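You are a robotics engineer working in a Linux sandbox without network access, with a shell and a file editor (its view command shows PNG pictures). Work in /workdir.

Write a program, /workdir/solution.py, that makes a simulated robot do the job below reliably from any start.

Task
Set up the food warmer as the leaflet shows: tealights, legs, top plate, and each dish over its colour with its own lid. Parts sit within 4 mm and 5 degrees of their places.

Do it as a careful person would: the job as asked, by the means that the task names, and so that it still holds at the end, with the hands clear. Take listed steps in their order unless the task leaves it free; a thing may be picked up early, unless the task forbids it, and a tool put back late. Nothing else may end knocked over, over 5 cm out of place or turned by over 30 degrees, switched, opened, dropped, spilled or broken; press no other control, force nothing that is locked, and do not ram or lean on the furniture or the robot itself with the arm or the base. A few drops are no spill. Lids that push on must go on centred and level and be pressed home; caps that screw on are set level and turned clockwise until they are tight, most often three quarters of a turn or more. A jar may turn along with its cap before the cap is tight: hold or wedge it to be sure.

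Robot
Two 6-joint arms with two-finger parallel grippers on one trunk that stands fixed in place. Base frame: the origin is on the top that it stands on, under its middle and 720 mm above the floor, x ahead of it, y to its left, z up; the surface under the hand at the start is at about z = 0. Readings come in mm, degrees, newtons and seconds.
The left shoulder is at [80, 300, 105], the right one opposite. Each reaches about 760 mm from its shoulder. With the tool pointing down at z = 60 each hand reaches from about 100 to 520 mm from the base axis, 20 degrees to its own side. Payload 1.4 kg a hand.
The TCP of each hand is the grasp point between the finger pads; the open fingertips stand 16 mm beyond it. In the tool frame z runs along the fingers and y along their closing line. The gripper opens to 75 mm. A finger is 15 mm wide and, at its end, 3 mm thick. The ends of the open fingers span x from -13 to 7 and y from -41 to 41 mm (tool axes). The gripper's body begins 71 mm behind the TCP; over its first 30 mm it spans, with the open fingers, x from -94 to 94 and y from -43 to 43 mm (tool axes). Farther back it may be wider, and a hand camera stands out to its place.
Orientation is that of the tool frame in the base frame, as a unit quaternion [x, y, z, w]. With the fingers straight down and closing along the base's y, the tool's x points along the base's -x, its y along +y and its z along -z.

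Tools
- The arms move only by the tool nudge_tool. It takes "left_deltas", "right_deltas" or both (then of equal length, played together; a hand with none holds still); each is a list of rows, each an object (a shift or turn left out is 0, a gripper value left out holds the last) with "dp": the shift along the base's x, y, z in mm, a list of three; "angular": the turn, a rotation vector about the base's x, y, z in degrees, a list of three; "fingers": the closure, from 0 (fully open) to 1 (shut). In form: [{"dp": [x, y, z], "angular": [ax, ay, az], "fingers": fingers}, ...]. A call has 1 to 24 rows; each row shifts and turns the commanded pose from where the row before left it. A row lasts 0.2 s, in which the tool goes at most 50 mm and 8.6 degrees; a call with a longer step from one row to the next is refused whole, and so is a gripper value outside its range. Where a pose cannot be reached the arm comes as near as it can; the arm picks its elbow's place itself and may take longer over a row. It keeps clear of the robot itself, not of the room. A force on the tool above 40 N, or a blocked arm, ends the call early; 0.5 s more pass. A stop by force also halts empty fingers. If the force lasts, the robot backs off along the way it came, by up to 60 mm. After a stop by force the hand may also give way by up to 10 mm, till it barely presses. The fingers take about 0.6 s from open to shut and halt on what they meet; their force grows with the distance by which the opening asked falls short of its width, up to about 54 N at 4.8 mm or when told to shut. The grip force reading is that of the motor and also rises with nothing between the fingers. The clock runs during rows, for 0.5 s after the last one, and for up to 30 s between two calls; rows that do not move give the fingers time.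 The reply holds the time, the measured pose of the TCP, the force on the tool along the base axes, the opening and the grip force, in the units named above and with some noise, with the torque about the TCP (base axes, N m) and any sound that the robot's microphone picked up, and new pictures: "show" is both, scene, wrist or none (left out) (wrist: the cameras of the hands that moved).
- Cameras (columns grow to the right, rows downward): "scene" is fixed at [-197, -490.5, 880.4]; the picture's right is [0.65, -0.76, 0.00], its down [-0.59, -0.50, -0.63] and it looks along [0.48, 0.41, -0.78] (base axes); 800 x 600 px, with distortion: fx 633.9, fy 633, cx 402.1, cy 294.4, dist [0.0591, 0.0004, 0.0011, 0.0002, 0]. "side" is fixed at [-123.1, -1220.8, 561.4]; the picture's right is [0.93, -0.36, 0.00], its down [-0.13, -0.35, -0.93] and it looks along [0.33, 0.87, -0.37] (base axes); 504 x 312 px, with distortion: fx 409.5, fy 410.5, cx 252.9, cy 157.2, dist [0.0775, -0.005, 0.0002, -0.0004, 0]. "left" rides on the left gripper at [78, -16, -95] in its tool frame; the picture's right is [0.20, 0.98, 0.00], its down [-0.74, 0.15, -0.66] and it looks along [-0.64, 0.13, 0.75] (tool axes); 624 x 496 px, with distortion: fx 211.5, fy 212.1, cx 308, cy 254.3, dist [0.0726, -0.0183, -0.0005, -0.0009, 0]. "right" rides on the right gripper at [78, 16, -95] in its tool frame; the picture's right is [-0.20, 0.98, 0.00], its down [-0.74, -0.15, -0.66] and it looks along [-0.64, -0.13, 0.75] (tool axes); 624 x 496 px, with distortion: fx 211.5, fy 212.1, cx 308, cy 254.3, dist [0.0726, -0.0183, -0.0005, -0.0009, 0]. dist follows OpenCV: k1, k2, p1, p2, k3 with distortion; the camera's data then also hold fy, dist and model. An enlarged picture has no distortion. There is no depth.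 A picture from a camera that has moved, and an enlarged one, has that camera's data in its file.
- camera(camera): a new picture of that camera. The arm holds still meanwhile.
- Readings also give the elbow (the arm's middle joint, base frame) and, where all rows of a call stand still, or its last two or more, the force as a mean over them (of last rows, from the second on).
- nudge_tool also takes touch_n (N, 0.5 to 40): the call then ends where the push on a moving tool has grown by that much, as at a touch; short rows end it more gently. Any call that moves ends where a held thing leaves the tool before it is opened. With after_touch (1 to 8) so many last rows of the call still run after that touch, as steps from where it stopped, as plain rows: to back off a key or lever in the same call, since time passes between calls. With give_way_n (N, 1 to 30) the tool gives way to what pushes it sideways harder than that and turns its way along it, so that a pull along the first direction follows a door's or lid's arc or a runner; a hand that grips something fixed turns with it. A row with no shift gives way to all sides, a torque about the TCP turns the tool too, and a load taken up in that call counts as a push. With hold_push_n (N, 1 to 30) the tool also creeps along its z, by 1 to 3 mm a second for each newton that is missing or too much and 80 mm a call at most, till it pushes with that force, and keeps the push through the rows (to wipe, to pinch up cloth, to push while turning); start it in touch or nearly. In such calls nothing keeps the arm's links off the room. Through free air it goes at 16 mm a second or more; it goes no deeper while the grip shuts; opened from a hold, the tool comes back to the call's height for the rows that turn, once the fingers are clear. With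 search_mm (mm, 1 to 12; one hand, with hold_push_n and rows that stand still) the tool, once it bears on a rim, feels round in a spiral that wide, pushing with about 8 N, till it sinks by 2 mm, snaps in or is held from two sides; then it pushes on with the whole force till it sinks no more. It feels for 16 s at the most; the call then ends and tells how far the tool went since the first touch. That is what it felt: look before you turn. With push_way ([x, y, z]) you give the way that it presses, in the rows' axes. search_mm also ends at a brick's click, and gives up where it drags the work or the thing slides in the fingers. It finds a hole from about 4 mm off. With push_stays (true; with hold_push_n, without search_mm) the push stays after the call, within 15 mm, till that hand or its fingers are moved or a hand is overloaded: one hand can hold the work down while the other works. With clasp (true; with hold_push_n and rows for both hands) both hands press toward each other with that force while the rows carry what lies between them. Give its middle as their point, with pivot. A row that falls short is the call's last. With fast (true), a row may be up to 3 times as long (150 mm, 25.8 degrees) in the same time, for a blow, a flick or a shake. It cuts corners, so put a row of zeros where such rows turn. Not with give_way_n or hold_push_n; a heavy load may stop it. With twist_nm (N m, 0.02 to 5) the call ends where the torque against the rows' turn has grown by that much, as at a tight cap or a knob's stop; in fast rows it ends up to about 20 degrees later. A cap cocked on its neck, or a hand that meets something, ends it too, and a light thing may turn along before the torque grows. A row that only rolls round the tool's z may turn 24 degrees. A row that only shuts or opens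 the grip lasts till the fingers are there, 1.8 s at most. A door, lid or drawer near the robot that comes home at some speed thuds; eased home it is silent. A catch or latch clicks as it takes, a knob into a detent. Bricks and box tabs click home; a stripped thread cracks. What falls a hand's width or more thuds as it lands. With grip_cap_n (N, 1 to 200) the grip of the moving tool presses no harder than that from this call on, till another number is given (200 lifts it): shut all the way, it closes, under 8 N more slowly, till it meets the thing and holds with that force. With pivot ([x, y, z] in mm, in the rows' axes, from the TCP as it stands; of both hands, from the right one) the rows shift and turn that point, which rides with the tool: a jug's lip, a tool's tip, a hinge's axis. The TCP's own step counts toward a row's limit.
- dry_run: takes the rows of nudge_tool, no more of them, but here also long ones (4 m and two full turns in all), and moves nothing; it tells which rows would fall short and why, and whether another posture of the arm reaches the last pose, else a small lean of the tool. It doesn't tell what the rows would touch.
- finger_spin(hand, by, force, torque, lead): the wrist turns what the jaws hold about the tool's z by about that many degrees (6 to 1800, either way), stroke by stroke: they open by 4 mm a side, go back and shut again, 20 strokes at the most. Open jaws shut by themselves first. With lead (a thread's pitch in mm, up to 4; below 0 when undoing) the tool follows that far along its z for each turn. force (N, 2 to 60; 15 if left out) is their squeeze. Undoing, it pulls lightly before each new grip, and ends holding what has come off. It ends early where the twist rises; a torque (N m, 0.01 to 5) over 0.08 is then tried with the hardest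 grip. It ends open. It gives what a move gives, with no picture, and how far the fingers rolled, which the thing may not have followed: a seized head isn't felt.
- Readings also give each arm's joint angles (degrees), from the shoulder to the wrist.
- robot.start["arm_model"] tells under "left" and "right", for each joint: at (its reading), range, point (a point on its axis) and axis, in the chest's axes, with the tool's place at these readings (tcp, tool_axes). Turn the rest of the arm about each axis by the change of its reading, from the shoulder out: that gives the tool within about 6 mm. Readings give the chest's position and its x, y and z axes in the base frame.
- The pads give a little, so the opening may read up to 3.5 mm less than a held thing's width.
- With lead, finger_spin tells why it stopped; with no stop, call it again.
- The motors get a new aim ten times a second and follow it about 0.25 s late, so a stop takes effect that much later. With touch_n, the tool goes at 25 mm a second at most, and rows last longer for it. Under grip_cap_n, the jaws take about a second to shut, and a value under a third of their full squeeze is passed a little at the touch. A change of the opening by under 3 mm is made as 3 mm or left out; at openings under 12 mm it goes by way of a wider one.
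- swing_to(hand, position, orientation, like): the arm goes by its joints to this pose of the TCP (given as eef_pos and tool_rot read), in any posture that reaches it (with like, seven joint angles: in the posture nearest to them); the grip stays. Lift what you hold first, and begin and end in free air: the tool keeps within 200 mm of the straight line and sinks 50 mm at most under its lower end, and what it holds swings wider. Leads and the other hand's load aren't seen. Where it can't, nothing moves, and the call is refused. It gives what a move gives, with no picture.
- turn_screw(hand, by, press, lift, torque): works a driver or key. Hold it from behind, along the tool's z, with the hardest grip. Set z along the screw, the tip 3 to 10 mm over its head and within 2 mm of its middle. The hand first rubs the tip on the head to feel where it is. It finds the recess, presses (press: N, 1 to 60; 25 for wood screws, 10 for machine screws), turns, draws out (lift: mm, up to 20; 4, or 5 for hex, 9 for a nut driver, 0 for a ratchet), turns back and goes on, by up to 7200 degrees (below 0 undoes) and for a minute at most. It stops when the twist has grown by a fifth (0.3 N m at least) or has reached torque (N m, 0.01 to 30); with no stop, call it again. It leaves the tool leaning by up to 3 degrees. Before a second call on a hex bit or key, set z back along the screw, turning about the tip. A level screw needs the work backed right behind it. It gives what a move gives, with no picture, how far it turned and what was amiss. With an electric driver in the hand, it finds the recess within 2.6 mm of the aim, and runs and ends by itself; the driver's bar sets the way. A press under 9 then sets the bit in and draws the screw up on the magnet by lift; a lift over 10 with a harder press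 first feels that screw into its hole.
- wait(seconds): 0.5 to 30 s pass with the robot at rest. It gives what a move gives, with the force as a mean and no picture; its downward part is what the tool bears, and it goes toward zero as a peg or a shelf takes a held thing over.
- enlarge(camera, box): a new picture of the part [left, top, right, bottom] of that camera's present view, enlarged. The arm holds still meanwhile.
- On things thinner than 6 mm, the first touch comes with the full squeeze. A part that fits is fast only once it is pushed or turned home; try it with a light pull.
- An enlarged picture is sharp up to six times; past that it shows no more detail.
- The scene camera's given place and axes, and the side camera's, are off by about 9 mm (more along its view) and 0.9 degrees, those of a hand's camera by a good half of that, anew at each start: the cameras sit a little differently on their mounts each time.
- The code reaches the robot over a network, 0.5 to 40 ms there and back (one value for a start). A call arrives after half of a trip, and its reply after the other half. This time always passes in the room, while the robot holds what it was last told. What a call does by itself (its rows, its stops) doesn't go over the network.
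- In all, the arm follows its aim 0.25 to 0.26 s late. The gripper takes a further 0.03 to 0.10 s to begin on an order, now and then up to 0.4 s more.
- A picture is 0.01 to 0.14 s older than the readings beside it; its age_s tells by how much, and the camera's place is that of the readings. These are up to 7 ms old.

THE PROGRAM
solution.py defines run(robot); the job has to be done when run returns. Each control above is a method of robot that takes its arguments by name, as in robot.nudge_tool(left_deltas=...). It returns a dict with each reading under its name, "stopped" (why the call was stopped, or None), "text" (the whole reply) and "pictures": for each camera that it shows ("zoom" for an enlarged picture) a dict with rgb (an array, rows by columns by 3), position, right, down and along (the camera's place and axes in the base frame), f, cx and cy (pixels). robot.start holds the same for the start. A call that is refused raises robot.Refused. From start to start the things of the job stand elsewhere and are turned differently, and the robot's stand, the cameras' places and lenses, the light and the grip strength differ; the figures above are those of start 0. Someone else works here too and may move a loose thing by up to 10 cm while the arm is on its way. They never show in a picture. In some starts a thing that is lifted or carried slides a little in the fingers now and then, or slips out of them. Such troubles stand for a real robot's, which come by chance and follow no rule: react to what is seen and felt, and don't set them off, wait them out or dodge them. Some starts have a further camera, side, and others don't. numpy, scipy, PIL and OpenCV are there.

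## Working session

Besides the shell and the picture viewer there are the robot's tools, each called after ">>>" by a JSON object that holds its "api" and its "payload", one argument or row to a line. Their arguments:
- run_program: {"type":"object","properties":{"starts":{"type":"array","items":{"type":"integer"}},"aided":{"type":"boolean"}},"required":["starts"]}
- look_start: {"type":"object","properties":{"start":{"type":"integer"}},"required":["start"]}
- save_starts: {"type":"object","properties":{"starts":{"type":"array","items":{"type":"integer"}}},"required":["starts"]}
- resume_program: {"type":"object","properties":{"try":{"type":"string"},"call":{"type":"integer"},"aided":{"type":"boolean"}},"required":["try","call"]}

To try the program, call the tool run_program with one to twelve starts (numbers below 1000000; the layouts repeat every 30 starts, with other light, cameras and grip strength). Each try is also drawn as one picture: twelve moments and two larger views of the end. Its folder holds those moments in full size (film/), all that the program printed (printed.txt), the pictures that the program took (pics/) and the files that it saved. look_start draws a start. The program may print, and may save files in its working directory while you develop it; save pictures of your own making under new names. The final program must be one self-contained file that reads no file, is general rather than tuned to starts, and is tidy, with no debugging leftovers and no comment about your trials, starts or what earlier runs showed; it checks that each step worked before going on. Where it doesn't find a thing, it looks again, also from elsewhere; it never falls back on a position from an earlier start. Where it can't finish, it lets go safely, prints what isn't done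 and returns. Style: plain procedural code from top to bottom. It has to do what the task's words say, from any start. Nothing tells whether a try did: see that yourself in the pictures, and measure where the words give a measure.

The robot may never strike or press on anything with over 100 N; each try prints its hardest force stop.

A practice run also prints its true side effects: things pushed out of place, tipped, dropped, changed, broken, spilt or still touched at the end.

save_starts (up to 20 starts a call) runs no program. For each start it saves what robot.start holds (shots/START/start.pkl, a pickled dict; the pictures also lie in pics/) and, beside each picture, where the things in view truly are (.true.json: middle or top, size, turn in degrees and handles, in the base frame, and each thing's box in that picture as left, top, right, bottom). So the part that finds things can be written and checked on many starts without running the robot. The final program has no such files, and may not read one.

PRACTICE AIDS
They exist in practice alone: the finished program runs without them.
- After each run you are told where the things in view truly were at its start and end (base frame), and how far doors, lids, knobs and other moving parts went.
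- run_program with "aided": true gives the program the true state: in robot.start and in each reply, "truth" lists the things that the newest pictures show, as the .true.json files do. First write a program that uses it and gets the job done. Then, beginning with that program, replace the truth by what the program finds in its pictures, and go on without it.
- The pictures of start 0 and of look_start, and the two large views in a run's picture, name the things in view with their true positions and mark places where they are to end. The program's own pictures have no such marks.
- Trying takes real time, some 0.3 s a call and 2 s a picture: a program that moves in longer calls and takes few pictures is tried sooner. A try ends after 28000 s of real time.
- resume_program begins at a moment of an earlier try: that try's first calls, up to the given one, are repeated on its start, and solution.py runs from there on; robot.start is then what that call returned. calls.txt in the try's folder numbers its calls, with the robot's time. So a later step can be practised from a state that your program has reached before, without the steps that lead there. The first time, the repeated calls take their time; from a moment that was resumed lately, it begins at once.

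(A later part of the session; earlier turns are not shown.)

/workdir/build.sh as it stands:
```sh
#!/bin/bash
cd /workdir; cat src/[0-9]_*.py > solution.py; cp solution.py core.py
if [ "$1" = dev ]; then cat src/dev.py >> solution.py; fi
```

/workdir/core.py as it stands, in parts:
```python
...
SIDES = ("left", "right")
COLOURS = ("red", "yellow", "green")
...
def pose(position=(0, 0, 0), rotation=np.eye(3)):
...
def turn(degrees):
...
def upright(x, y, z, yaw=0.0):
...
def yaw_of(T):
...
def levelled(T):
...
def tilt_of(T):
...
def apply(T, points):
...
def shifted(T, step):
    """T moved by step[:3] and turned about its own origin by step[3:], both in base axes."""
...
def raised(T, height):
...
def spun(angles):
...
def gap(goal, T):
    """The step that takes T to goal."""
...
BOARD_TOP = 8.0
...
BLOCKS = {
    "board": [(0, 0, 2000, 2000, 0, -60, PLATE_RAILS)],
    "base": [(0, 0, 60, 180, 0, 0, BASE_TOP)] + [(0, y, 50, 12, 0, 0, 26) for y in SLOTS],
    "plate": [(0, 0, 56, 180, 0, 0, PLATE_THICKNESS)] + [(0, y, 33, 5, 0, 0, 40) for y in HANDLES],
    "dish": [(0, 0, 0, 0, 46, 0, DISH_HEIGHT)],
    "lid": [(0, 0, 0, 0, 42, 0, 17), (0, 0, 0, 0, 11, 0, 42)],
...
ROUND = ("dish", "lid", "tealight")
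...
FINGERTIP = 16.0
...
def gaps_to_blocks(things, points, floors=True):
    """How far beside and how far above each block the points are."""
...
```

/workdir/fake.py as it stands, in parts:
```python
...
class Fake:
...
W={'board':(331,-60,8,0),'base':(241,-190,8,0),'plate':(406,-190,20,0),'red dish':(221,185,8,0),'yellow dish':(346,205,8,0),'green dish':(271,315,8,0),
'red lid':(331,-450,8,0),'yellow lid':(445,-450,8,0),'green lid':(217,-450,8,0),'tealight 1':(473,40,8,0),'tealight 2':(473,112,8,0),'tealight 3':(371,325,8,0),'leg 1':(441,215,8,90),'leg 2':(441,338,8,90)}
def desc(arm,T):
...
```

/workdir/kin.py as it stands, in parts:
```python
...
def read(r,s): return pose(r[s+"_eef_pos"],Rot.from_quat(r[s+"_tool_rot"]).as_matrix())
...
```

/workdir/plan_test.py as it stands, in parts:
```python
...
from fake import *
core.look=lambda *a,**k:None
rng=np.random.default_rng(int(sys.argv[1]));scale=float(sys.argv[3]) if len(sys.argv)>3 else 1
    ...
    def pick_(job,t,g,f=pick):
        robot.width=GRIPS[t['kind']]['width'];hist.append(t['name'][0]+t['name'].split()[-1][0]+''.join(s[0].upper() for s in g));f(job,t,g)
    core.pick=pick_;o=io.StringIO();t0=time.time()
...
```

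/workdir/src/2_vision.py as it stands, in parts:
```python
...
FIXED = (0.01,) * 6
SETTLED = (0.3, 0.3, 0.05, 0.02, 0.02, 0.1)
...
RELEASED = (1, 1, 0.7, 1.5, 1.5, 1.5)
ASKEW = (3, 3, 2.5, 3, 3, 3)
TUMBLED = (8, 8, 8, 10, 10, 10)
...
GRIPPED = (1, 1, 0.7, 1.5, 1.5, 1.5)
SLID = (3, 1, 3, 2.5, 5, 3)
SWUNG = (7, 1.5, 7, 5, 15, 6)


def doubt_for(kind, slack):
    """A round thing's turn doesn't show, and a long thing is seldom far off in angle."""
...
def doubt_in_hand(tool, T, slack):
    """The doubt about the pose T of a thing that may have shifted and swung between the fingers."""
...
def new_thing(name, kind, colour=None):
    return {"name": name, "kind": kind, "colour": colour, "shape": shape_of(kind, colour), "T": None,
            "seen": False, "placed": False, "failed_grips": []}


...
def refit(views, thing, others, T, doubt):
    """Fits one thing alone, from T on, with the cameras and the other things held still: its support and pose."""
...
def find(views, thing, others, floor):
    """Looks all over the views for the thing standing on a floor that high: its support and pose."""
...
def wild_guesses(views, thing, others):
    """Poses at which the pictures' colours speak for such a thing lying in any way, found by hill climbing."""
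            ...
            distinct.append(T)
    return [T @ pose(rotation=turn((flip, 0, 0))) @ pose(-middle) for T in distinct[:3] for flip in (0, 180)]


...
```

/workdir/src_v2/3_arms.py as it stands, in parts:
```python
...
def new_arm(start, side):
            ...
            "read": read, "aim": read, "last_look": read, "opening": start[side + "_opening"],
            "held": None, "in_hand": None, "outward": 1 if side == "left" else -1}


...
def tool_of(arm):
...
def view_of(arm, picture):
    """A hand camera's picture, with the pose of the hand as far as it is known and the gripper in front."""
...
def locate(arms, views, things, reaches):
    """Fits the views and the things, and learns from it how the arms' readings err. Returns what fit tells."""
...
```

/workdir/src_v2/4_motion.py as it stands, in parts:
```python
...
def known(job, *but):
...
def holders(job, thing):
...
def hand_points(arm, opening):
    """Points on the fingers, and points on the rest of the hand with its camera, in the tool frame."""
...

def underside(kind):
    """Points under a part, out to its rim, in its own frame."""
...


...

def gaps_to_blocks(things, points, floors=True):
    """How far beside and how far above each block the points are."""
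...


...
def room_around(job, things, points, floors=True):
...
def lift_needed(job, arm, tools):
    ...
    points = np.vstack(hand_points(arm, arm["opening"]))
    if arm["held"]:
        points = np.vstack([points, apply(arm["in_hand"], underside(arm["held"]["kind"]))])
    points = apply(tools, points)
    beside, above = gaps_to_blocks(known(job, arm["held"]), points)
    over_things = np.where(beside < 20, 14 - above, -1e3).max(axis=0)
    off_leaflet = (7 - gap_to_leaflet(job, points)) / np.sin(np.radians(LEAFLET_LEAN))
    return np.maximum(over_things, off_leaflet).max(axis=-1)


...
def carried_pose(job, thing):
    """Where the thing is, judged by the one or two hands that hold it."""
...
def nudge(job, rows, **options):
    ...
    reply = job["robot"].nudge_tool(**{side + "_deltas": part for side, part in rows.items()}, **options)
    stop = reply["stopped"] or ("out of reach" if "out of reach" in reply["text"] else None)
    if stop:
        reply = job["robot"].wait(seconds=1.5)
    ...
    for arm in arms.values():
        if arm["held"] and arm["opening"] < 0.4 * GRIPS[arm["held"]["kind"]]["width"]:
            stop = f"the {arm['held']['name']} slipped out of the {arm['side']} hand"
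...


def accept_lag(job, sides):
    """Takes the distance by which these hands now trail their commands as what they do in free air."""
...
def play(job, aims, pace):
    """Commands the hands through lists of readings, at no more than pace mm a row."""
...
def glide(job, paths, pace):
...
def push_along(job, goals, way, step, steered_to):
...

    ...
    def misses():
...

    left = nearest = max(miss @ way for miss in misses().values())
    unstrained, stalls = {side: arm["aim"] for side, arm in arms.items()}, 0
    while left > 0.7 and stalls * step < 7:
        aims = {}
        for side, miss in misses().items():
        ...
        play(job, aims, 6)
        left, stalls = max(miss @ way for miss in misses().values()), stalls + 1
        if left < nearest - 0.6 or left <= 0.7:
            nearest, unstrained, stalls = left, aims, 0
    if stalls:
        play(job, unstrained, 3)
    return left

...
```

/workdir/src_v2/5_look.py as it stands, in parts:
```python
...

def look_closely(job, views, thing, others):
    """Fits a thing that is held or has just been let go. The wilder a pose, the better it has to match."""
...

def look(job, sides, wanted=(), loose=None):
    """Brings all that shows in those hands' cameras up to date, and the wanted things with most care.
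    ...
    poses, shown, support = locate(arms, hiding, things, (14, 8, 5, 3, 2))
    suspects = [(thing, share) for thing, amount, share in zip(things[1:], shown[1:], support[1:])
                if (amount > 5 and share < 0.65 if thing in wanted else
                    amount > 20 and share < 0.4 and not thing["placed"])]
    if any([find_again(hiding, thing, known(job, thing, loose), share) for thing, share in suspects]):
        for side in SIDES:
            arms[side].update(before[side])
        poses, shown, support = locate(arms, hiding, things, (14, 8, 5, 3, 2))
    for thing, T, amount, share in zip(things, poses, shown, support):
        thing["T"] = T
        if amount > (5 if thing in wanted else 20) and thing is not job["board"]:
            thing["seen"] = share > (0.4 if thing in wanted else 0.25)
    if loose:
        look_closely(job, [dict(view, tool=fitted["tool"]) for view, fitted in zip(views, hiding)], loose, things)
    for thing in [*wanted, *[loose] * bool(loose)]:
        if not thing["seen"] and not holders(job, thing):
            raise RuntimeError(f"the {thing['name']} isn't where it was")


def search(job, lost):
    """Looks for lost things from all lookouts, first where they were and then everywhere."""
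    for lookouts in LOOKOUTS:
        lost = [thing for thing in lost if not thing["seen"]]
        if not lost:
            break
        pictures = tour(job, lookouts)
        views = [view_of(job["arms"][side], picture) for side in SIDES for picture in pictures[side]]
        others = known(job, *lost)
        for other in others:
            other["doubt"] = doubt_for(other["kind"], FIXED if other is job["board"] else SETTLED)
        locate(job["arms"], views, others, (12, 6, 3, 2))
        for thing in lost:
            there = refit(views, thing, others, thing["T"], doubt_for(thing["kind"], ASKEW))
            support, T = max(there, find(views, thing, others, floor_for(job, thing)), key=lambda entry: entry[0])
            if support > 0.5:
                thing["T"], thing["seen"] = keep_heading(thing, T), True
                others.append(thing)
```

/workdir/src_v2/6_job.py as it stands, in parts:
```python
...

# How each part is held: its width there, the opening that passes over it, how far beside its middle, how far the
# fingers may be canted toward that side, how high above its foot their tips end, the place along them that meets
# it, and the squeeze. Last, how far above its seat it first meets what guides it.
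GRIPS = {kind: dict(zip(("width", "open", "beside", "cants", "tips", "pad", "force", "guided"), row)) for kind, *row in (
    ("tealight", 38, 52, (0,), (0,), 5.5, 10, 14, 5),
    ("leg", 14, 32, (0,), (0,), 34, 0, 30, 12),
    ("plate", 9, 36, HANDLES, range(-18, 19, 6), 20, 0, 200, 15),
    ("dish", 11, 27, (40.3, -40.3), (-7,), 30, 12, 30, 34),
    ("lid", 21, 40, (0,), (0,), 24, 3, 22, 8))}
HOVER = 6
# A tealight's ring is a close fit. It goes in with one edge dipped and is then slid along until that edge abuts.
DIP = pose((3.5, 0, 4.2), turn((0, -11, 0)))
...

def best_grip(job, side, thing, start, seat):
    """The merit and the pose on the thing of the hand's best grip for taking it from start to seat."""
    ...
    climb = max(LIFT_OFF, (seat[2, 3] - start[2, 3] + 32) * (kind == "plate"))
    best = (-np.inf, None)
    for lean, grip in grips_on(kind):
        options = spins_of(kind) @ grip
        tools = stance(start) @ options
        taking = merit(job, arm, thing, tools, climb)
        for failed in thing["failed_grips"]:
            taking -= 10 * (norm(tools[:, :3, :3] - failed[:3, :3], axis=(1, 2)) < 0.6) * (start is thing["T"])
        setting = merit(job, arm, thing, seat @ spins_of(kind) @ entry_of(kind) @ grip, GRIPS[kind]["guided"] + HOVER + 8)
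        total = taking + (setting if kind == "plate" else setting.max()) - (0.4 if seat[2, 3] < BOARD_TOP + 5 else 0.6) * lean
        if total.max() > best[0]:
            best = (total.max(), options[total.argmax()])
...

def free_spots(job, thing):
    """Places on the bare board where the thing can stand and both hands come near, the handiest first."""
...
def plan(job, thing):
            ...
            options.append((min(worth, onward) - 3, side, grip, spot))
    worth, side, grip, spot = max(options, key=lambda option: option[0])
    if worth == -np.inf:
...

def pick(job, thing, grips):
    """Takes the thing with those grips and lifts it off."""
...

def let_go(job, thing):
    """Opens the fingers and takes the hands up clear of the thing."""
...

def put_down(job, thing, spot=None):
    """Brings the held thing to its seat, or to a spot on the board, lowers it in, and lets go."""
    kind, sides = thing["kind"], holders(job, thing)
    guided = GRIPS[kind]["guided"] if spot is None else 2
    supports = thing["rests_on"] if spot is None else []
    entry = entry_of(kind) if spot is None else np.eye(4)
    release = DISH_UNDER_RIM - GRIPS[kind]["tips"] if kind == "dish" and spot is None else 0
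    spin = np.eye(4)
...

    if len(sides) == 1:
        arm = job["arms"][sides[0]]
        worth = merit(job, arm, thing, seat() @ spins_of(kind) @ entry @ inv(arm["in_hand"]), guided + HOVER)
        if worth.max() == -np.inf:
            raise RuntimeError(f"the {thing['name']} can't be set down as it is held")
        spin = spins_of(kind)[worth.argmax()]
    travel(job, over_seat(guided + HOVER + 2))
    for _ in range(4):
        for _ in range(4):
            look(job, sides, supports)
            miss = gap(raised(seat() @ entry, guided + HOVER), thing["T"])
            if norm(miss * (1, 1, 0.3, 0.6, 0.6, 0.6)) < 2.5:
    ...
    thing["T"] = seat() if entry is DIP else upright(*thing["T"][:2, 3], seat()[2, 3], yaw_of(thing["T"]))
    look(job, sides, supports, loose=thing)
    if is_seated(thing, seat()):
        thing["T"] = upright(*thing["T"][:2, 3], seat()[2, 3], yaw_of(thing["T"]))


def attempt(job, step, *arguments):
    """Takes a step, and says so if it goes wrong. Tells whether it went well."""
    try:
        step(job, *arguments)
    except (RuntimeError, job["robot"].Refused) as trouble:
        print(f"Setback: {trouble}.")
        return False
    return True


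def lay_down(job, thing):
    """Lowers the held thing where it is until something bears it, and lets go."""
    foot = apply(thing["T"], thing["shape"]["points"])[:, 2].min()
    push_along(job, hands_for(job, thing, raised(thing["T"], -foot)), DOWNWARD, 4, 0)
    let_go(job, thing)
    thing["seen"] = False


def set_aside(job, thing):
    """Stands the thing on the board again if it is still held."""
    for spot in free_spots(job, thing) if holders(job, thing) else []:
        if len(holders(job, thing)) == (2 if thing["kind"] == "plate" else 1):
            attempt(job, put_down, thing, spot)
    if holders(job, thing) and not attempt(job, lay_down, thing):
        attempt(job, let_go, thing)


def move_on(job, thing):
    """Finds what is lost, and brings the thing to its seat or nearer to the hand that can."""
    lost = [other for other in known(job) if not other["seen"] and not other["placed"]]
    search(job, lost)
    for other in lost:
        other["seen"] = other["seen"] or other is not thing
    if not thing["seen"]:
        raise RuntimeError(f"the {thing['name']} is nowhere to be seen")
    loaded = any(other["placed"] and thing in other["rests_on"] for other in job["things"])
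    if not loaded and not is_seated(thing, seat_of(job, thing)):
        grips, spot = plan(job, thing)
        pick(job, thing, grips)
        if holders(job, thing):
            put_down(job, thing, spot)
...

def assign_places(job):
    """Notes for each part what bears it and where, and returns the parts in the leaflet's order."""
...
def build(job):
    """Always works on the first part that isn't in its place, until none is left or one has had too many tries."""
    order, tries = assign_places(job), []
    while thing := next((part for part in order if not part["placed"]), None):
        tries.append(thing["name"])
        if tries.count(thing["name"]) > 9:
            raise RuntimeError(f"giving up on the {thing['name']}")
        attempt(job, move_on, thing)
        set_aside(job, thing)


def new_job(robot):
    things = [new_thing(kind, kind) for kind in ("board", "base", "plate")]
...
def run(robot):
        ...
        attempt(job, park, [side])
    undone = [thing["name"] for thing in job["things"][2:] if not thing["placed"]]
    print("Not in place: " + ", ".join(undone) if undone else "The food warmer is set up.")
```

```bash
cd /workdir && python3 - <<'E'
def sub(p,pairs):
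    s=open(p).read()
    for a,b in pairs:
        assert s.count(a)==1,(p,a,s.count(a))
        s=s.replace(a,b)
    open(p,'w').write(s)
def cut(p,a,b,new):
    s=open(p).read();i=s.index(a);j=s.index(b,i) if b else len(s);open(p,'w').write(s[:i]+new+s[j:])

sub('src/2_vision.py',[
('SWUNG = (7, 1.5, 7, 5, 15, 6)\n','SWUNG = (7, 1.5, 7, 5, 15, 6)\n# And for the plate that hangs by one handle, about that handle and in the plate\'s axes.\nHANGING = (5, 2, 3, 7, 4, 4)\n'),
('"seen": False, "placed": False, "failed_grips": []}\n','''"seen": False, "placed": False, "failed_grips": [], "alarms": 0}


def foot_of(thing, T):
    """The height of the thing's lowest point if it is at T."""
    return apply(T, thing["shape"]["points"])[:, 2].min()
'''),
('''    return [T @ pose(rotation=turn((flip, 0, 0))) @ pose(-middle) for T in distinct[:3] for flip in (0, 180)]
''','''    either_way_up = [T @ pose(rotation=turn((flip, 0, 0))) @ pose(-middle) for T in distinct[:3] for flip in (0, 180)]
    return [T for T in either_way_up if tilt_of(T) < 130]
'''),
])

cut('src/4_motion.py','def underside(kind)','def gaps_to_blocks','''def bulk(kind):
    """Points under and over the body of a part, out to its rim, in its own frame."""
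    _, _, half_x, half_y, rounding, bottom, top = BLOCKS[kind][0]
    grid = np.mgrid[-1:1:8j, -1:1:8j].reshape(2, -1).T
    spread = grid * (half_x, half_y) + rounding * grid * (np.abs(grid).max(axis=1) / norm(grid, axis=1))[:, None]
    return np.vstack([np.c_[spread, np.full(len(grid), z)] for z in (bottom, top)])


def blocks_of(thing):
    """An upright frame for the thing, and the blocks that it fills there."""
    if tilt_of(thing["T"]) < 8:
        return levelled(thing["T"]), BLOCKS[thing["kind"]]
    level_axis = thing["T"][:, np.argmin(np.abs(thing["T"][2, :2]))]
    frame = spun(np.degrees(np.arctan2(level_axis[1], level_axis[0])))
    points = apply(inv(frame) @ thing["T"], thing["shape"]["points"])
    low, high = points.min(axis=0), points.max(axis=0)
    return frame, [(*(low + high)[:2] / 2, *(high - low)[:2] / 2, 0, low[2], high[2])]


''')
sub('src/4_motion.py',[
('''    if arm["held"]:
        points = np.vstack([points, apply(arm["in_hand"], underside(arm["held"]["kind"]))])
    points = apply(tools, points)
''','''    points = apply(tools, points)
    if arm["held"]:
        sag = 4 if arm["held"]["seen"] else 45
        load = apply(raised(tools @ arm["in_hand"], -sag), bulk(arm["held"]["kind"]))
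        points = np.concatenate([points, load], axis=-2)
'''),
('''    stop = reply["stopped"] or ("out of reach" if "out of reach" in reply["text"] else None)
''','''    moving = any("dp" in row for part in rows.values() for row in part)
    stop = reply["stopped"] or ("out of reach" if moving and "out of reach" in reply["text"] else None)
'''),
('0.4 * GRIPS[arm["held"]["kind"]]["width"]','0.4 * arm["span"]'),
('''    left = nearest = max(miss @ way for miss in misses().values())
    unstrained, stalls = {side: arm["aim"] for side, arm in arms.items()}, 0
    while left > 0.7 and stalls * step < 7:
''','''    def strains():
        return {side: gap(arm["aim"], arm["read"])[:3] @ way for side, arm in arms.items()}

    while (left := max(miss @ way for miss in misses().values())) > 0.7 and max(strains().values()) < 8:
'''),
('''        left, stalls = max(miss @ way for miss in misses().values()), stalls + 1
        if left < nearest - 0.6 or left <= 0.7:
            nearest, unstrained, stalls = left, aims, 0
    if stalls:
        play(job, unstrained, 3)
''','''    if max(strains().values()) > 4:
        play(job, {side: pose(way * min(2 - lag, 0)) @ arms[side]["aim"] for side, lag in strains().items()}, 3)
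'''),
])
sub('src/3_arms.py',[('"held": None, "in_hand": None,','"held": None, "in_hand": None, "span": None,')])

cut('src/5_look.py','def look_closely','def look(job','''def likely_poses(job, thing):
    """Poses that a thing held or just let go may be near, each with its doubt and a handicap if it is a wild one."""
    sides, handicaps = holders(job, thing), (0, 0.1, 0.25)
    start = carried_pose(job, thing) if sides else thing["T"]
    if len(sides) != 1:
        return zip([start] * 3, [doubt_for(thing["kind"], slack) for slack in (RELEASED, ASKEW, TUMBLED)], handicaps)
    tool = tool_of(job["arms"][sides[0]])
    if thing["kind"] != "plate":
        return zip([start] * 3, [doubt_in_hand(tool, start, slack) for slack in (GRIPPED, SLID, SWUNG)], handicaps)
    hinge = pose(tool[:3, 3], start[:3, :3])
    droops = np.outer((0, 10, 20, 30), (np.sign((inv(start) @ tool)[1, 3]), 0, 0))
    return [(T, doubt_in_hand(hinge, T, HANGING), 0) for T in hinge @ pose(rotation=turn(droops)) @ inv(hinge) @ start]


def look_closely(job, views, thing, others):
    """Fits a thing that is held or has just been let go."""
    best = (0.35, carried_pose(job, thing) if holders(job, thing) else thing["T"])
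    for start, doubt, handicap in likely_poses(job, thing):
        if best[0] < 0.8:
            share, T = refit(views, thing, others, start, doubt)
            best = max(best, (share - handicap, T), key=lambda entry: entry[0])
    thing["seen"], thing["T"] = best[0] > 0.35, best[1]
    for side in holders(job, thing):
        job["arms"][side]["in_hand"] = inv(tool_of(job["arms"][side])) @ thing["T"]


''')
cut('src/5_look.py','    suspects = [(thing, share) for thing, amount',None,'''    suspects = [(thing, share) for thing, amount, share in zip(things[1:], shown[1:], support[1:])
                if (amount > 5 and share < 0.65 if thing in wanted else
                    amount > 20 and share < 0.4 and not thing["placed"])]
    base_before = job["base"]["T"]
    if any([find_again(hiding, thing, known(job, thing, loose), share) for thing, share in suspects]):
        for thing in things:
            thing["T"] = job["base"]["T"] @ inv(base_before) @ thing["T"] if thing["placed"] else thing["T"]
        for side in SIDES:
            arms[side].update(before[side])
        poses, shown, support = locate(arms, hiding, things, (14, 8, 5, 3, 2))
    for thing, T, amount, share in zip(things, poses, shown, support):
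        thing["T"] = T
        if amount > (5 if thing in wanted else 20) and thing is not job["board"] and not thing["placed"]:
            thing["seen"] = share > (0.4 if thing in wanted else 0.25)
    if loose:
        look_closely(job, [dict(view, tool=fitted["tool"]) for view, fitted in zip(views, hiding)], loose, things)
    for thing in [*wanted, *[loose] * bool(loose)]:
        if not thing["seen"] and not holders(job, thing):
            raise RuntimeError(f"the {thing['name']} isn't where it was")


def seek(job, views, thing, others):
    """The thing's support and pose in the views: where it was, upright on the board, or lying in any way."""
    best = refit(views, thing, others, thing["T"], doubt_for(thing["kind"], ASKEW))
    if best[0] < 0.7:
        best = max(best, find(views, thing, others, floor_for(job, thing)), key=lambda entry: entry[0])
    for start in [thing["T"]] + wild_guesses(views, thing, others) if best[0] < 0.8 else []:
        share, T = refit(views, thing, others, start, doubt_for(thing["kind"], TUMBLED))
        if share - 0.05 > best[0] and foot_of(thing, T) > job["board"]["T"][2, 3] - BOARD_TOP - 3:
            best = share - 0.05, T
    return best


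def search(job):
    """Looks over everything from the lookouts, for the things that are lost and for others that have shifted."""
    for lookouts in LOOKOUTS:
        pictures = tour(job, lookouts)
        views = [view_of(job["arms"][side], picture) for side in SIDES for picture in pictures[side]]
        lost = [thing for thing in known(job) if not thing["seen"]]
        others = known(job, *lost)
        for other in others:
            other["doubt"] = doubt_for(other["kind"], FIXED if other is job["board"] else SETTLED)
        _, shown, support = locate(job["arms"], views, others, (12, 6, 3, 2))
        suspects = [(other, share) for other, amount, share in zip(others[1:], shown[1:], support[1:])
                    if amount > 15 and share < 0.55]
        for thing, share in [(thing, 0) for thing in lost] + suspects:
            better, T = seek(job, views, thing, [other for other in known(job, thing) if other["seen"]])
            if better > max(0.5, share + 0.15):
                thing.update(T=keep_heading(thing, T), seen=True, placed=False)
        if all(thing["seen"] for thing in lost):
            break


''')

sub('src/6_job.py',[
('''# How each part is held: its width there, the opening that passes over it, how far beside its middle, how far the
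# fingers may be canted toward that side, how high above its foot their tips end, the place along them that meets
# it, and the squeeze. Last, how far above its seat it first meets what guides it.
''','''# How each part is held: the openings that may read on it, the opening that passes over it, how far beside its middle,
# how far the fingers may be canted toward that side, how high above its foot their tips end, the place along them
# that meets it, and the squeeze. Last, how far above its seat it first meets what guides it.
'''),
('("tealight", 38, 52','("tealight", (33, 42), 52'),('("leg", 14, 32','("leg", (3, 18), 32'),('("plate", 9, 36','("plate", (4, 13), 36'),
('("dish", 11, 27','("dish", (6, 15), 27'),('("lid", 21, 40','("lid", (16, 25), 40'),('zip(("width", "open"','zip(("spans", "open"'),
('HOVER = 6\n','''# Where a part that has fallen over can be held: the point between the pads, and the closing line's angle from y.
# A leg that lies flat offers only its pins.
HOLDS = {"tealight": [((0, 0, 8), 0)], "leg": [((0, 0, 40), 0), ((36, 0, 85), 90), ((-36, 0, 85), 90)]}
HOVER = 6
'''),
('''def best_grip(job''','''def merit_of_taking(job, arm, thing, tools, rise):
    """The merit of tool poses for taking the thing up as it lies now. Grips like those that failed count less."""
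    fingers = apply(tools, hand_points(arm, GRIPS[thing["kind"]]["open"])[0])
    afloat = np.minimum(room_around(job, known(job, thing, job["board"]), fingers),
                        fingers[..., 2].min(axis=-1) - foot_of(thing, thing["T"])) > 1
    failures = sum(norm(tools[:, :3, :3] - failed[:3, :3], axis=(1, 2)) < 0.6 for failed in thing["failed_grips"])
    return np.where(afloat, merit(job, arm, thing, tools, rise) - 10 * failures, -np.inf)


def best_grip(job'''),
('''        taking = merit(job, arm, thing, tools, climb)
        for failed in thing["failed_grips"]:
            taking -= 10 * (norm(tools[:, :3, :3] - failed[:3, :3], axis=(1, 2)) < 0.6) * (start is thing["T"])
        setting = merit(job, arm, thing, seat @ spins_of(kind) @ entry_of(kind) @ grip, GRIPS[kind]["guided"] + HOVER + 8)
        total = taking + (setting if kind == "plate" else setting.max()) - (0.4 if seat[2, 3] < BOARD_TOP + 5 else 0.6) * lean
''','''        taking = (merit_of_taking if start is thing["T"] else merit)(job, arm, thing, tools, climb)
        setting = merit(job, arm, thing, seat @ spins_of(kind) @ entry_of(kind) @ grip, GRIPS[kind]["guided"] + 14)
        total = taking + (setting if kind == "plate" else setting.max()) - lean_cost * lean
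'''),
('''    best = (-np.inf, None)
    for lean, grip in grips_on''','''    lean_cost = 0.4 if seat[2, 3] < BOARD_TOP + 5 else 0.6
    best = (-np.inf, None)
    for lean, grip in grips_on'''),
('''def free_spots(job''','''def odd_grips(job, arm, thing):
    """The grips that the hand can take on a fallen thing, at any angle round a closing line, with their merits."""
    kind = thing["kind"]
    rolls = pose(rotation=turn(np.outer(np.arange(0, 360, 6), (0, 1, 0))))
    tools = np.array([thing["T"] @ spin @ upright(*place, angle) @ rolls
                      for place, angle in HOLDS[kind] for spin in spins_of(kind)]).reshape(-1, 4, 4)
    tools = tools[(tools[:, 2, 2] < -0.4) & (np.abs(tools[:, 2, 1]) < (0.15 if kind in ROUND else 0.7))]
    tips = apply(tools, hand_points(arm, GRIPS[kind]["open"])[0])[..., 2].min(axis=-1)
    pads = np.maximum((foot_of(thing, thing["T"]) + 1.5 - tips) / -tools[:, 2, 2], GRIPS[kind]["pad"])
    tools = tools @ pose(np.outer(pads, DOWNWARD))
    worths = np.where(pads < FINGERTIP - 1, merit_of_taking(job, arm, thing, tools, LIFT_OFF), -np.inf)
    return [(worth, inv(thing["T"]) @ tool) for worth, tool in zip(worths, tools) if worth > -np.inf]


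def ways_to_stand_up(job, thing):
    """Moves that stand a fallen thing upright on the board: merit, hand, grip and spot."""
    spots = np.array([spot @ spun(np.arange(0, 360, 15)) for spot in free_spots(job, thing)[:3]]).reshape(-1, 4, 4)
    ways = []
    for side, arm in job["arms"].items():
        for taking, grip in odd_grips(job, arm, thing) if len(spots) else []:
            setting = merit(job, arm, thing, spots @ grip, LIFT_OFF)
            ways.append((taking + setting.max() - 10, side, grip, spots[setting.argmax()]))
    return ways


def free_spots(job'''),
('''    worth, side, grip, spot = max(options''','''    if thing["kind"] in HOLDS and tilt_of(thing["T"]) > 15:
        options += ways_to_stand_up(job, thing)
    worth, side, grip, spot = max(options'''),
])
cut('src/6_job.py','def pick(job','def let_go','''def take_hold(job, thing, sides):
    """Shuts the fingers on the thing, and opens them again if they don't meet it."""
    grip, arms = GRIPS[thing["kind"]], [job["arms"][side] for side in sides]
    set_fingers(job, sides, 0, grip["force"])
    if not all(grip["spans"][0] < arm["opening"] < grip["spans"][1] for arm in arms):
        set_fingers(job, sides, grip["open"])
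        rise(job, sides, LIFT_OFF)
        raise RuntimeError(f"the fingers missed the {thing['name']}")
    for arm in arms:
        if thing["kind"] in ROUND:
            thing["T"] = thing["T"] @ spun(yaw_of(inv(thing["T"]) @ tool_of(arm)) + 180)
        arm.update(held=thing, in_hand=inv(tool_of(arm)) @ thing["T"], span=arm["opening"])


def pick(job, thing, grips):
    """Takes the thing with those grips and lifts it off."""
    kind = thing["kind"]
    park(job, [side for side in SIDES if side not in grips or len(grips) > 1])
    set_fingers(job, grips, GRIPS[kind]["open"])

    def hands(height):
        return {side: stance(thing["T"]) @ pose(-height * (DOWNWARD if grip[2, 2] < -0.78 else grip[:3, 2])) @ grip
                for side, grip in grips.items()}

    expected = thing["T"]
    thing["failed_grips"] += hands(0).values()
    for side, goal in hands(approach_height(kind)).items():
        travel(job, {side: goal})
    if tilt_of(thing["T"]) < 0.3:
        look(job, grips, [thing])
    else:
        look(job, grips, loose=thing)
    change = gap(thing["T"], expected)
    if norm(change[:3]) > 8 or norm(change[3:]) > 8:
        thing["failed_grips"] = []
        raise RuntimeError(f"the {thing['name']} has been moved")
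    if is_seated(thing, seat_of(job, thing)):
        return
    settle(job, hands(approach_height(kind) - 6), 1.5)
    settle(job, hands(0), 0.9)
    take_hold(job, thing, grips)
    thing["failed_grips"] = []
    rise(job, grips, LIFT_OFF)
    check_load(job, thing, [])


def check_load(job, thing, supports):
    """Looks at the held thing. If it can't be made out, it has swung in the fingers, unless that keeps recurring."""
    look(job, holders(job, thing), supports)
    if not thing["seen"] and thing["alarms"] < 2:
        thing["alarms"] += 1
        raise RuntimeError(f"the {thing['name']} has shifted in the fingers")
    thing["seen"] = True


''')
sub('src/6_job.py',[
('guided = GRIPS[kind]["guided"] if spot is None else 2','guided = GRIPS[kind]["guided"] if spot is None else 5'),
('''    supports = thing["rests_on"] if spot is None else []
''','''    supports = thing["rests_on"] if spot is None else []
    in_sight = supports if kind != "plate" else []
'''),
('''            look(job, sides, supports)
            miss''','''            check_load(job, thing, in_sight)
            miss'''),
('''    look(job, sides, supports, loose=thing)
    if is_seated(thing, seat()):
''','''    look(job, sides, in_sight, loose=thing)
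    _, height, angle = seat_error(thing, seat())
    if abs(height) < 2.5 and angle < 4:
'''),
])
cut('src/6_job.py','def attempt(job','def assign_places','''def attempt(job, step, *arguments):
    """Takes a step, and says so if it goes wrong. Tells whether it went well."""
    try:
        step(job, *arguments)
    except (RuntimeError, ValueError, job["robot"].Refused) as trouble:
        print(f"Setback: {trouble}.")
        return False
    return True


def regain(job, plate):
    """Takes hold again of the handle that one hand has lost, and lifts the plate level about the other."""
    arms = job["arms"]
    keeper, free = sorted(SIDES, key=lambda side: arms[side]["held"] is None)
    grips = {side: inv(arm["in_hand"]) for side, arm in arms.items()}
    level = carried_pose(job, plate) @ grips[free]

    def over_handle(height):
        look(job, SIDES)
        goal = pose(apply(plate["T"], grips[free][:3, 3]) + (0, 0, height), level[:3, :3])
        if not plate["seen"] or merit(job, arms[free], plate, goal[None], 0)[0] == -np.inf:
            raise RuntimeError("the lost handle is out of sight or out of reach")
        return {free: goal}

    set_fingers(job, [free], GRIPS["plate"]["open"])
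    accept_lag(job, SIDES)
    settle(job, over_handle(approach_height("plate")), 1.5)
    settle(job, over_handle(0), 0.9)
    take_hold(job, plate, [free])
    hinge, low = tool_of(arms[keeper])[:3, 3], tool_of(arms[free])[:3, 3]
    spokes = np.linspace(low, level[:3, 3], 12) - hinge
    spokes *= norm(low - hinge) / norm(spokes, axis=1, keepdims=True)
    glide(job, {free: pose(hinge + spokes, level[:3, :3])}, 6)
    accept_lag(job, SIDES)
    for side, arm in arms.items():
        arm["in_hand"] = inv(grips[side])
    look(job, SIDES)


def lay_down(job, thing, spot=None):
    """Lowers the held thing, at the spot or where it is, until something bears it, and lets go."""
    if spot is not None:
        travel(job, hands_for(job, thing, raised(spot @ best_spin(job, thing, spot, LIFT_OFF), 20)), stay_clear=True)
    push_along(job, hands_for(job, thing, raised(thing["T"], -foot_of(thing, thing["T"]))), DOWNWARD, 3, 0)
    let_go(job, thing)
    thing["seen"] = False


def set_aside(job, thing):
    """Frees the hands of the thing if they still hold it: the plate is saved if it can be, the rest is put back."""
    hands = 2 if thing["kind"] == "plate" else 1
    if 0 < len(holders(job, thing)) < hands and attempt(job, regain, thing):
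        attempt(job, put_down, thing)
    for spot in free_spots(job, thing) if holders(job, thing) else []:
        if len(holders(job, thing)) == hands:
            attempt(job, put_down if thing["seen"] else lay_down, thing, spot)
    if holders(job, thing) and not attempt(job, lay_down, thing):
        attempt(job, let_go, thing)


def move_on(job, thing):
    """Finds what is lost, and brings the thing to its seat or nearer to the hand that can."""
    if not all(other["seen"] for other in known(job)):
        search(job)
        for other in known(job, thing):
            other["seen"] = True
        if not thing["seen"]:
            raise RuntimeError(f"the {thing['name']} is nowhere to be seen")
        return
    covered = any(other["placed"] and (thing in other["rests_on"] or thing["kind"] == "tealight")
                  for other in known(job) if other["kind"] in ("plate", "dish", "lid"))
    if not covered and not is_seated(thing, seat_of(job, thing)):
        grips, spot = plan(job, thing)
        pick(job, thing, grips)
        if holders(job, thing):
            put_down(job, thing, spot)
    thing["placed"] = covered or is_seated(thing, seat_of(job, thing))


''')
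sub('src/6_job.py',[
('''    if len(sides) == 1:
        arm = job["arms"][sides[0]]
        worth = merit(job, arm, thing, seat() @ spins_of(kind) @ entry @ inv(arm["in_hand"]), guided + HOVER)
        if worth.max() == -np.inf:
            raise RuntimeError(f"the {thing['name']} can't be set down as it is held")
        spin = spins_of(kind)[worth.argmax()]
''','''    spin = best_spin(job, thing, seat(), guided + HOVER, entry)
'''),
('''def put_down(job''','''def best_spin(job, thing, seat, rise, entry=np.eye(4)):
    """Of the turns in which the held thing fits its seat, the one that suits the hand best."""
    if thing["kind"] == "plate":
        return np.eye(4)
    arm, spins = job["arms"][holders(job, thing)[0]], spins_of(thing["kind"])
    worth = merit(job, arm, thing, seat @ spins @ entry @ inv(arm["in_hand"]), rise)
    if worth.max() == -np.inf:
        raise RuntimeError(f"the {thing['name']} can't be set down as it is held")
    return spins[worth.argmax()]


def put_down(job'''),
('''    order, tries = assign_places(job), []
    while thing := next((part for part in order if not part["placed"]), None):
        tries.append(thing["name"])
        if tries.count(thing["name"]) > 9:
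            raise RuntimeError(f"giving up on the {thing['name']}")
        attempt(job, move_on, thing)
        set_aside(job, thing)
''','''    order, tries = assign_places(job), []
    while thing := next((part for part in order if not part["placed"]), None):
        tries.append(thing["name"])
        if tries.count(thing["name"]) > 12:
            raise RuntimeError(f"giving up on the {thing['name']}")
        attempt(job, move_on, thing)
        set_aside(job, thing)
        if all(part["placed"] for part in order):
            attempt(job, search)
'''),
])
E
./build.sh; sed -i "s/robot.width=GRIPS\[t\['kind'\]\]\['width'\]/robot.width=np.mean(GRIPS[t['kind']]['spans'])/; s/^core.look=lambda \*a,\*\*k:None/core.look=core.search=lambda *a,**k:None/" plan_test.py; OMP_NUM_THREADS=1 python3 plan_test.py 1 3
```

```text
True -3.4 -1.9 t1L t1R t2L t2R t3L l1L l1R l2L l2R ppLR rdR ydL ydR gdL gdR rlR ylR glR 393 37s 1 ['']
True -0.9 6.6 t1L t1R t2L t2R t3L l1L l1R l2L ppLR rdR ydL ydR gdL gdR rlR ylR glR 370 30s 1 ['']
True -0.2 1.5 t1L t1R t2L t2R t3L l1L l1R l2L ppLR rdR ydL ydR gdL gdR rlR ylR glR 370 25s 1 ['']
```

```bash
cd /workdir && cat > ed.py <<'E'
def sub(p,pairs):
    s=open(p).read()
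    for a,b in pairs:
        assert s.count(a)==1,(p,a,s.count(a))
        s=s.replace(a,b)
    open(p,'w').write(s)
def cut(p,a,b,new):
    s=open(p).read();i=s.index(a);j=s.index(b,i) if b else len(s);open(p,'w').write(s[:i]+new+s[j:])
E
python3 - <<'E'
from ed import *
sub('src/6_job.py',[
('''    failures = sum(norm(tools[:, :3, :3] - failed[:3, :3], axis=(1, 2)) < 0.6 for failed in thing["failed_grips"])
''','''    failures = sum(norm((tools - failed) / (1, 1, 1, 70), axis=(1, 2)) < 0.65 for failed in thing["failed_grips"])
'''),
('''        thing["failed_grips"] = []
        raise RuntimeError(f"the {thing['name']} has been moved")''','''        raise RuntimeError(f"the {thing['name']} has been moved")'''),
('np.linspace(low, level[:3, 3], 12)','np.linspace(low, (*low[:2], hinge[2]), 12)'),
('''    undone = [thing["name"] for thing in job["things"][2:] if not thing["placed"]]
''','''    undone = [part["name"] for part in job["things"][2:] if not (part["placed"] and is_seated(part, seat_of(job, part)))]
'''),
])
E
./build.sh; cat > t21.py <<'E'
"""feasibility of righting"""
import sys;from fake import *;import fake
mode=sys.argv[1];rng=np.random.default_rng(int(sys.argv[2]))
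robot=Fake(0);job=fake.job=new_job(robot)
for t in job['things']: t['T']=t['home']=upright(*W[t['name']]);t['seen']=True
job['base']['colour']=list(COLOURS);order=assign_places(job)
t=next(x for x in order if x['name']==('tealight 3' if mode=='side' else 'leg 1'))
for x in order[:order.index(t)]: x['T']=seat_of(job,x);x['placed']=True
n=0
while n<int(sys.argv[3]):
    for a in job['arms'].values(): a['errors'][:9]=rng.normal(size=9)*(0.7,0.4,0.6,3,1.5,1.8,3,3,2)
    p=rng.uniform((170,-330),(450,300));yaw=rng.uniform(0,360)
    R=turn((0,0,yaw))@turn({'flat':(90,0,0),'end':(0,90,0),'side':(90,0,0)}[mode])
    T=pose((0,0,0),R);T=pose(np.r_[p,0]-apply(T,t['shape']['middle']))@T;T=raised(T,8-foot_of(t,T))
    pts=apply(T,np.vstack([bulk(t['kind']),t['shape']['points']]))
    beside,_=gaps_to_blocks(known(job,t,job['board']),pts)
    if beside.min()<1: continue
    n+=1;t['T']=T;t0=time.time()
    ways=ways_to_stand_up(job,t)
    best=max(ways,key=lambda w:w[0],default=(-np.inf,))
    s=f"{p.round()} top toward {np.degrees(np.arctan2(T[1,2],T[0,2])):.0f}: {len(ways)} grips, {sum(w[0]>-np.inf for w in ways)} ways {time.time()-t0:.1f}s"
    if best[0]>-np.inf:
        w,side,g,spot=best;arm=job['arms'][side];s+=f" {w:.0f} | {desc(arm,T@g)} -> {desc(arm,spot@g)}"
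    print(s,flush=True)
E
export OMP_NUM_THREADS=1; python3 t21.py flat 0 24 > tmp/a.txt & (python3 t21.py end 0 8; python3 t21.py side 0 8) > tmp/b.txt; wait; cat tmp/a.txt tmp/b.txt | cut -c1-200
```

```text
[320.  93.] top toward -176: 29 grips, 6 ways 0.2s 16 | left at [274.5  54.2  25.8] lean 36 roll 53 spare 16.4 -> left at [252.7  95.8 100.8] lean 54 roll -103 spare 13.1
[323.  56.] top toward 130: 26 grips, 2 ways 0.2s 16 | left at [321.4 113.6  26.4] lean 24 roll -15 spare 17.7 -> left at [218.3  22.3  98.1] lean 66 roll -105 spare 15.1
[246.  94.] top toward 115: 9 grips, 0 ways 0.1s
[356.  86.] top toward -59: 27 grips, 6 ways 0.2s 15 | right at [348.6  27.5  26.2] lean 30 roll 72 spare 23.8 -> right at [199.9  28.1  99.5] lean 60 roll 98 spare 12.1
[372.  96.] top toward 146: 20 grips, 2 ways 0.1s 16 | left at [314.3  91.3  26.4] lean 24 roll 6 spare 17.5 -> left at [252.1  95.5  98.1] lean 66 roll -103 spare 14.8
[208.  88.] top toward 180: 40 grips, 14 ways 0.3s 17 | right at [163.1 124.1  26.2] lean 24 roll 104 spare 23.7 -> right at [258.3  23.2  98. ] lean 66 roll -28 spare 8.8
[254.  66.] top toward 0: 34 grips, 2 ways 0.2s 23 | left at [299.2 102.4  26.2] lean 24 roll 40 spare 12.1 -> left at [238.8  96.   98. ] lean 66 roll 49 spare 8.8
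[364. 293.] top toward 163: 0 grips, 0 ways 0.0s
[276.  85.] top toward -121: 31 grips, 7 ways 0.2s 19 | right at [221.4  64.1  26.2] lean 30 roll -7 spare 23.2 -> right at [229.9  28.1  99.5] lean 60 roll 102 spare 14.9
[358. 119.] top toward 105: 4 grips, 0 ways 0.1s
[248.  99.] top toward 10: 25 grips, 2 ways 0.1s 22 | left at [298.8  71.   26.2] lean 24 roll 53 spare 12.7 -> left at [259.8  38.1  98. ] lean 66 roll 38 spare 8.2
[347.  86.] top toward -53: 35 grips, 5 ways 0.2s 14 | right at [346.2  27.3  26.2] lean 30 roll 78 spare 22.4 -> right at [229.9  28.1  99.5] lean 60 roll 102 spare 13.1
[192.  64.] top toward -127: 25 grips, 5 ways 0.2s 22 | left at [135.8  49.4  26.2] lean 24 roll -54 spare 20.4 -> left at [229.8  28.1  98. ] lean 66 roll 43 spare 8.2
[390.  94.] top toward 7: 17 grips, 0 ways 0.1s
[185.  30.] top toward -173: 59 grips, 16 ways 0.3s 16 | left at [136.1  60.5  26.2] lean 24 roll -100 spare 14.5 -> left at [229.8  28.1  98. ] lean 66 roll 43 spare 8.8
[396. 112.] top toward -141: 31 grips, 12 ways 0.2s 19 | right at [337.2 110.7  26.2] lean 30 roll -17 spare 22.8 -> right at [229.9  28.1  99.5] lean 60 roll 102 spare 13.1
[437.  71.] top toward 43: 7 grips, 0 ways 0.1s
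[301.  62.] top toward 152: 58 grips, 11 ways 0.4s 19 | right at [244.1  51.3  26.2] lean 24 roll 90 spare 24.1 -> right at [213.2  68.3  98. ] lean 66 roll -7 spare 8.2
[253.  59.] top toward -155: 31 grips, 8 ways 0.2s 17 | right at [195.8  71.   26.2] lean 30 roll -44 spare 26.5 -> right at [229.9  28.1  99.5] lean 60 roll 102 spare 15.9
[228.  79.] top toward -152: 60 grips, 16 ways 0.3s 18 | left at [171.4  89.8  26.2] lean 24 roll -90 spare 15.5 -> left at [229.8  28.1  98. ] lean 66 roll 43 spare 8.5
[446. 205.] top toward 88: 12 grips, 2 ways 0.1s 4 | left at [483.8 249.4  26.4] lean 24 roll -85 spare 20.9 -> left at [218.3  22.3  98.1] lean 66 roll -105 spare 13.7
[313.  90.] top toward 116: 19 grips, 2 ways 0.1s 13 | left at [260.6 116.1  26.2] lean 30 roll -21 spare 9.8 -> left at [252.3  95.6  99.5] lean 60 roll -103 spare 12.4
[441.  74.] top toward -153: 16 grips, 6 ways 0.1s 19 | right at [382.9  84.9  26.2] lean 30 roll -23 spare 21.3 -> right at [199.9  28.1  99.5] lean 60 roll 98 spare 15.5
[436. 201.] top toward 180: 2 grips, 0 ways 0.1s
[445. 202.] top toward 153: 5 grips, 0 ways 0.1s
[412.  26.] top toward 174: 15 grips, 0 ways 0.1s
[320.  93.] top toward -86: 16 grips, 0 ways 0.1s
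[323.  56.] top toward -140: 35 grips, 0 ways 0.2s
[246.  94.] top toward -155: 22 grips, 0 ways 0.1s
[356.  86.] top toward 31: 20 grips, 0 ways 0.1s
[372.  96.] top toward -124: 35 grips, 0 ways 0.2s
[208.  88.] top toward -90: 19 grips, 0 ways 0.1s
[270.  30.] top toward 26: 97 grips, 0 ways 0.6s
[245.  10.] top toward 69: 54 grips, 0 ways 0.3s
[204. 258.] top toward 156: 0 grips, 0 ways 0.0s
[412.  26.] top toward 84: 35 grips, 0 ways 0.2s
[173. 119.] top toward 168: 42 grips, 0 ways 0.3s
[320.  93.] top toward -176: 53 grips, 0 ways 0.3s
[323.  56.] top toward 130: 63 grips, 0 ways 0.4s
[246.  94.] top toward 115: 54 grips, 0 ways 0.3s
```

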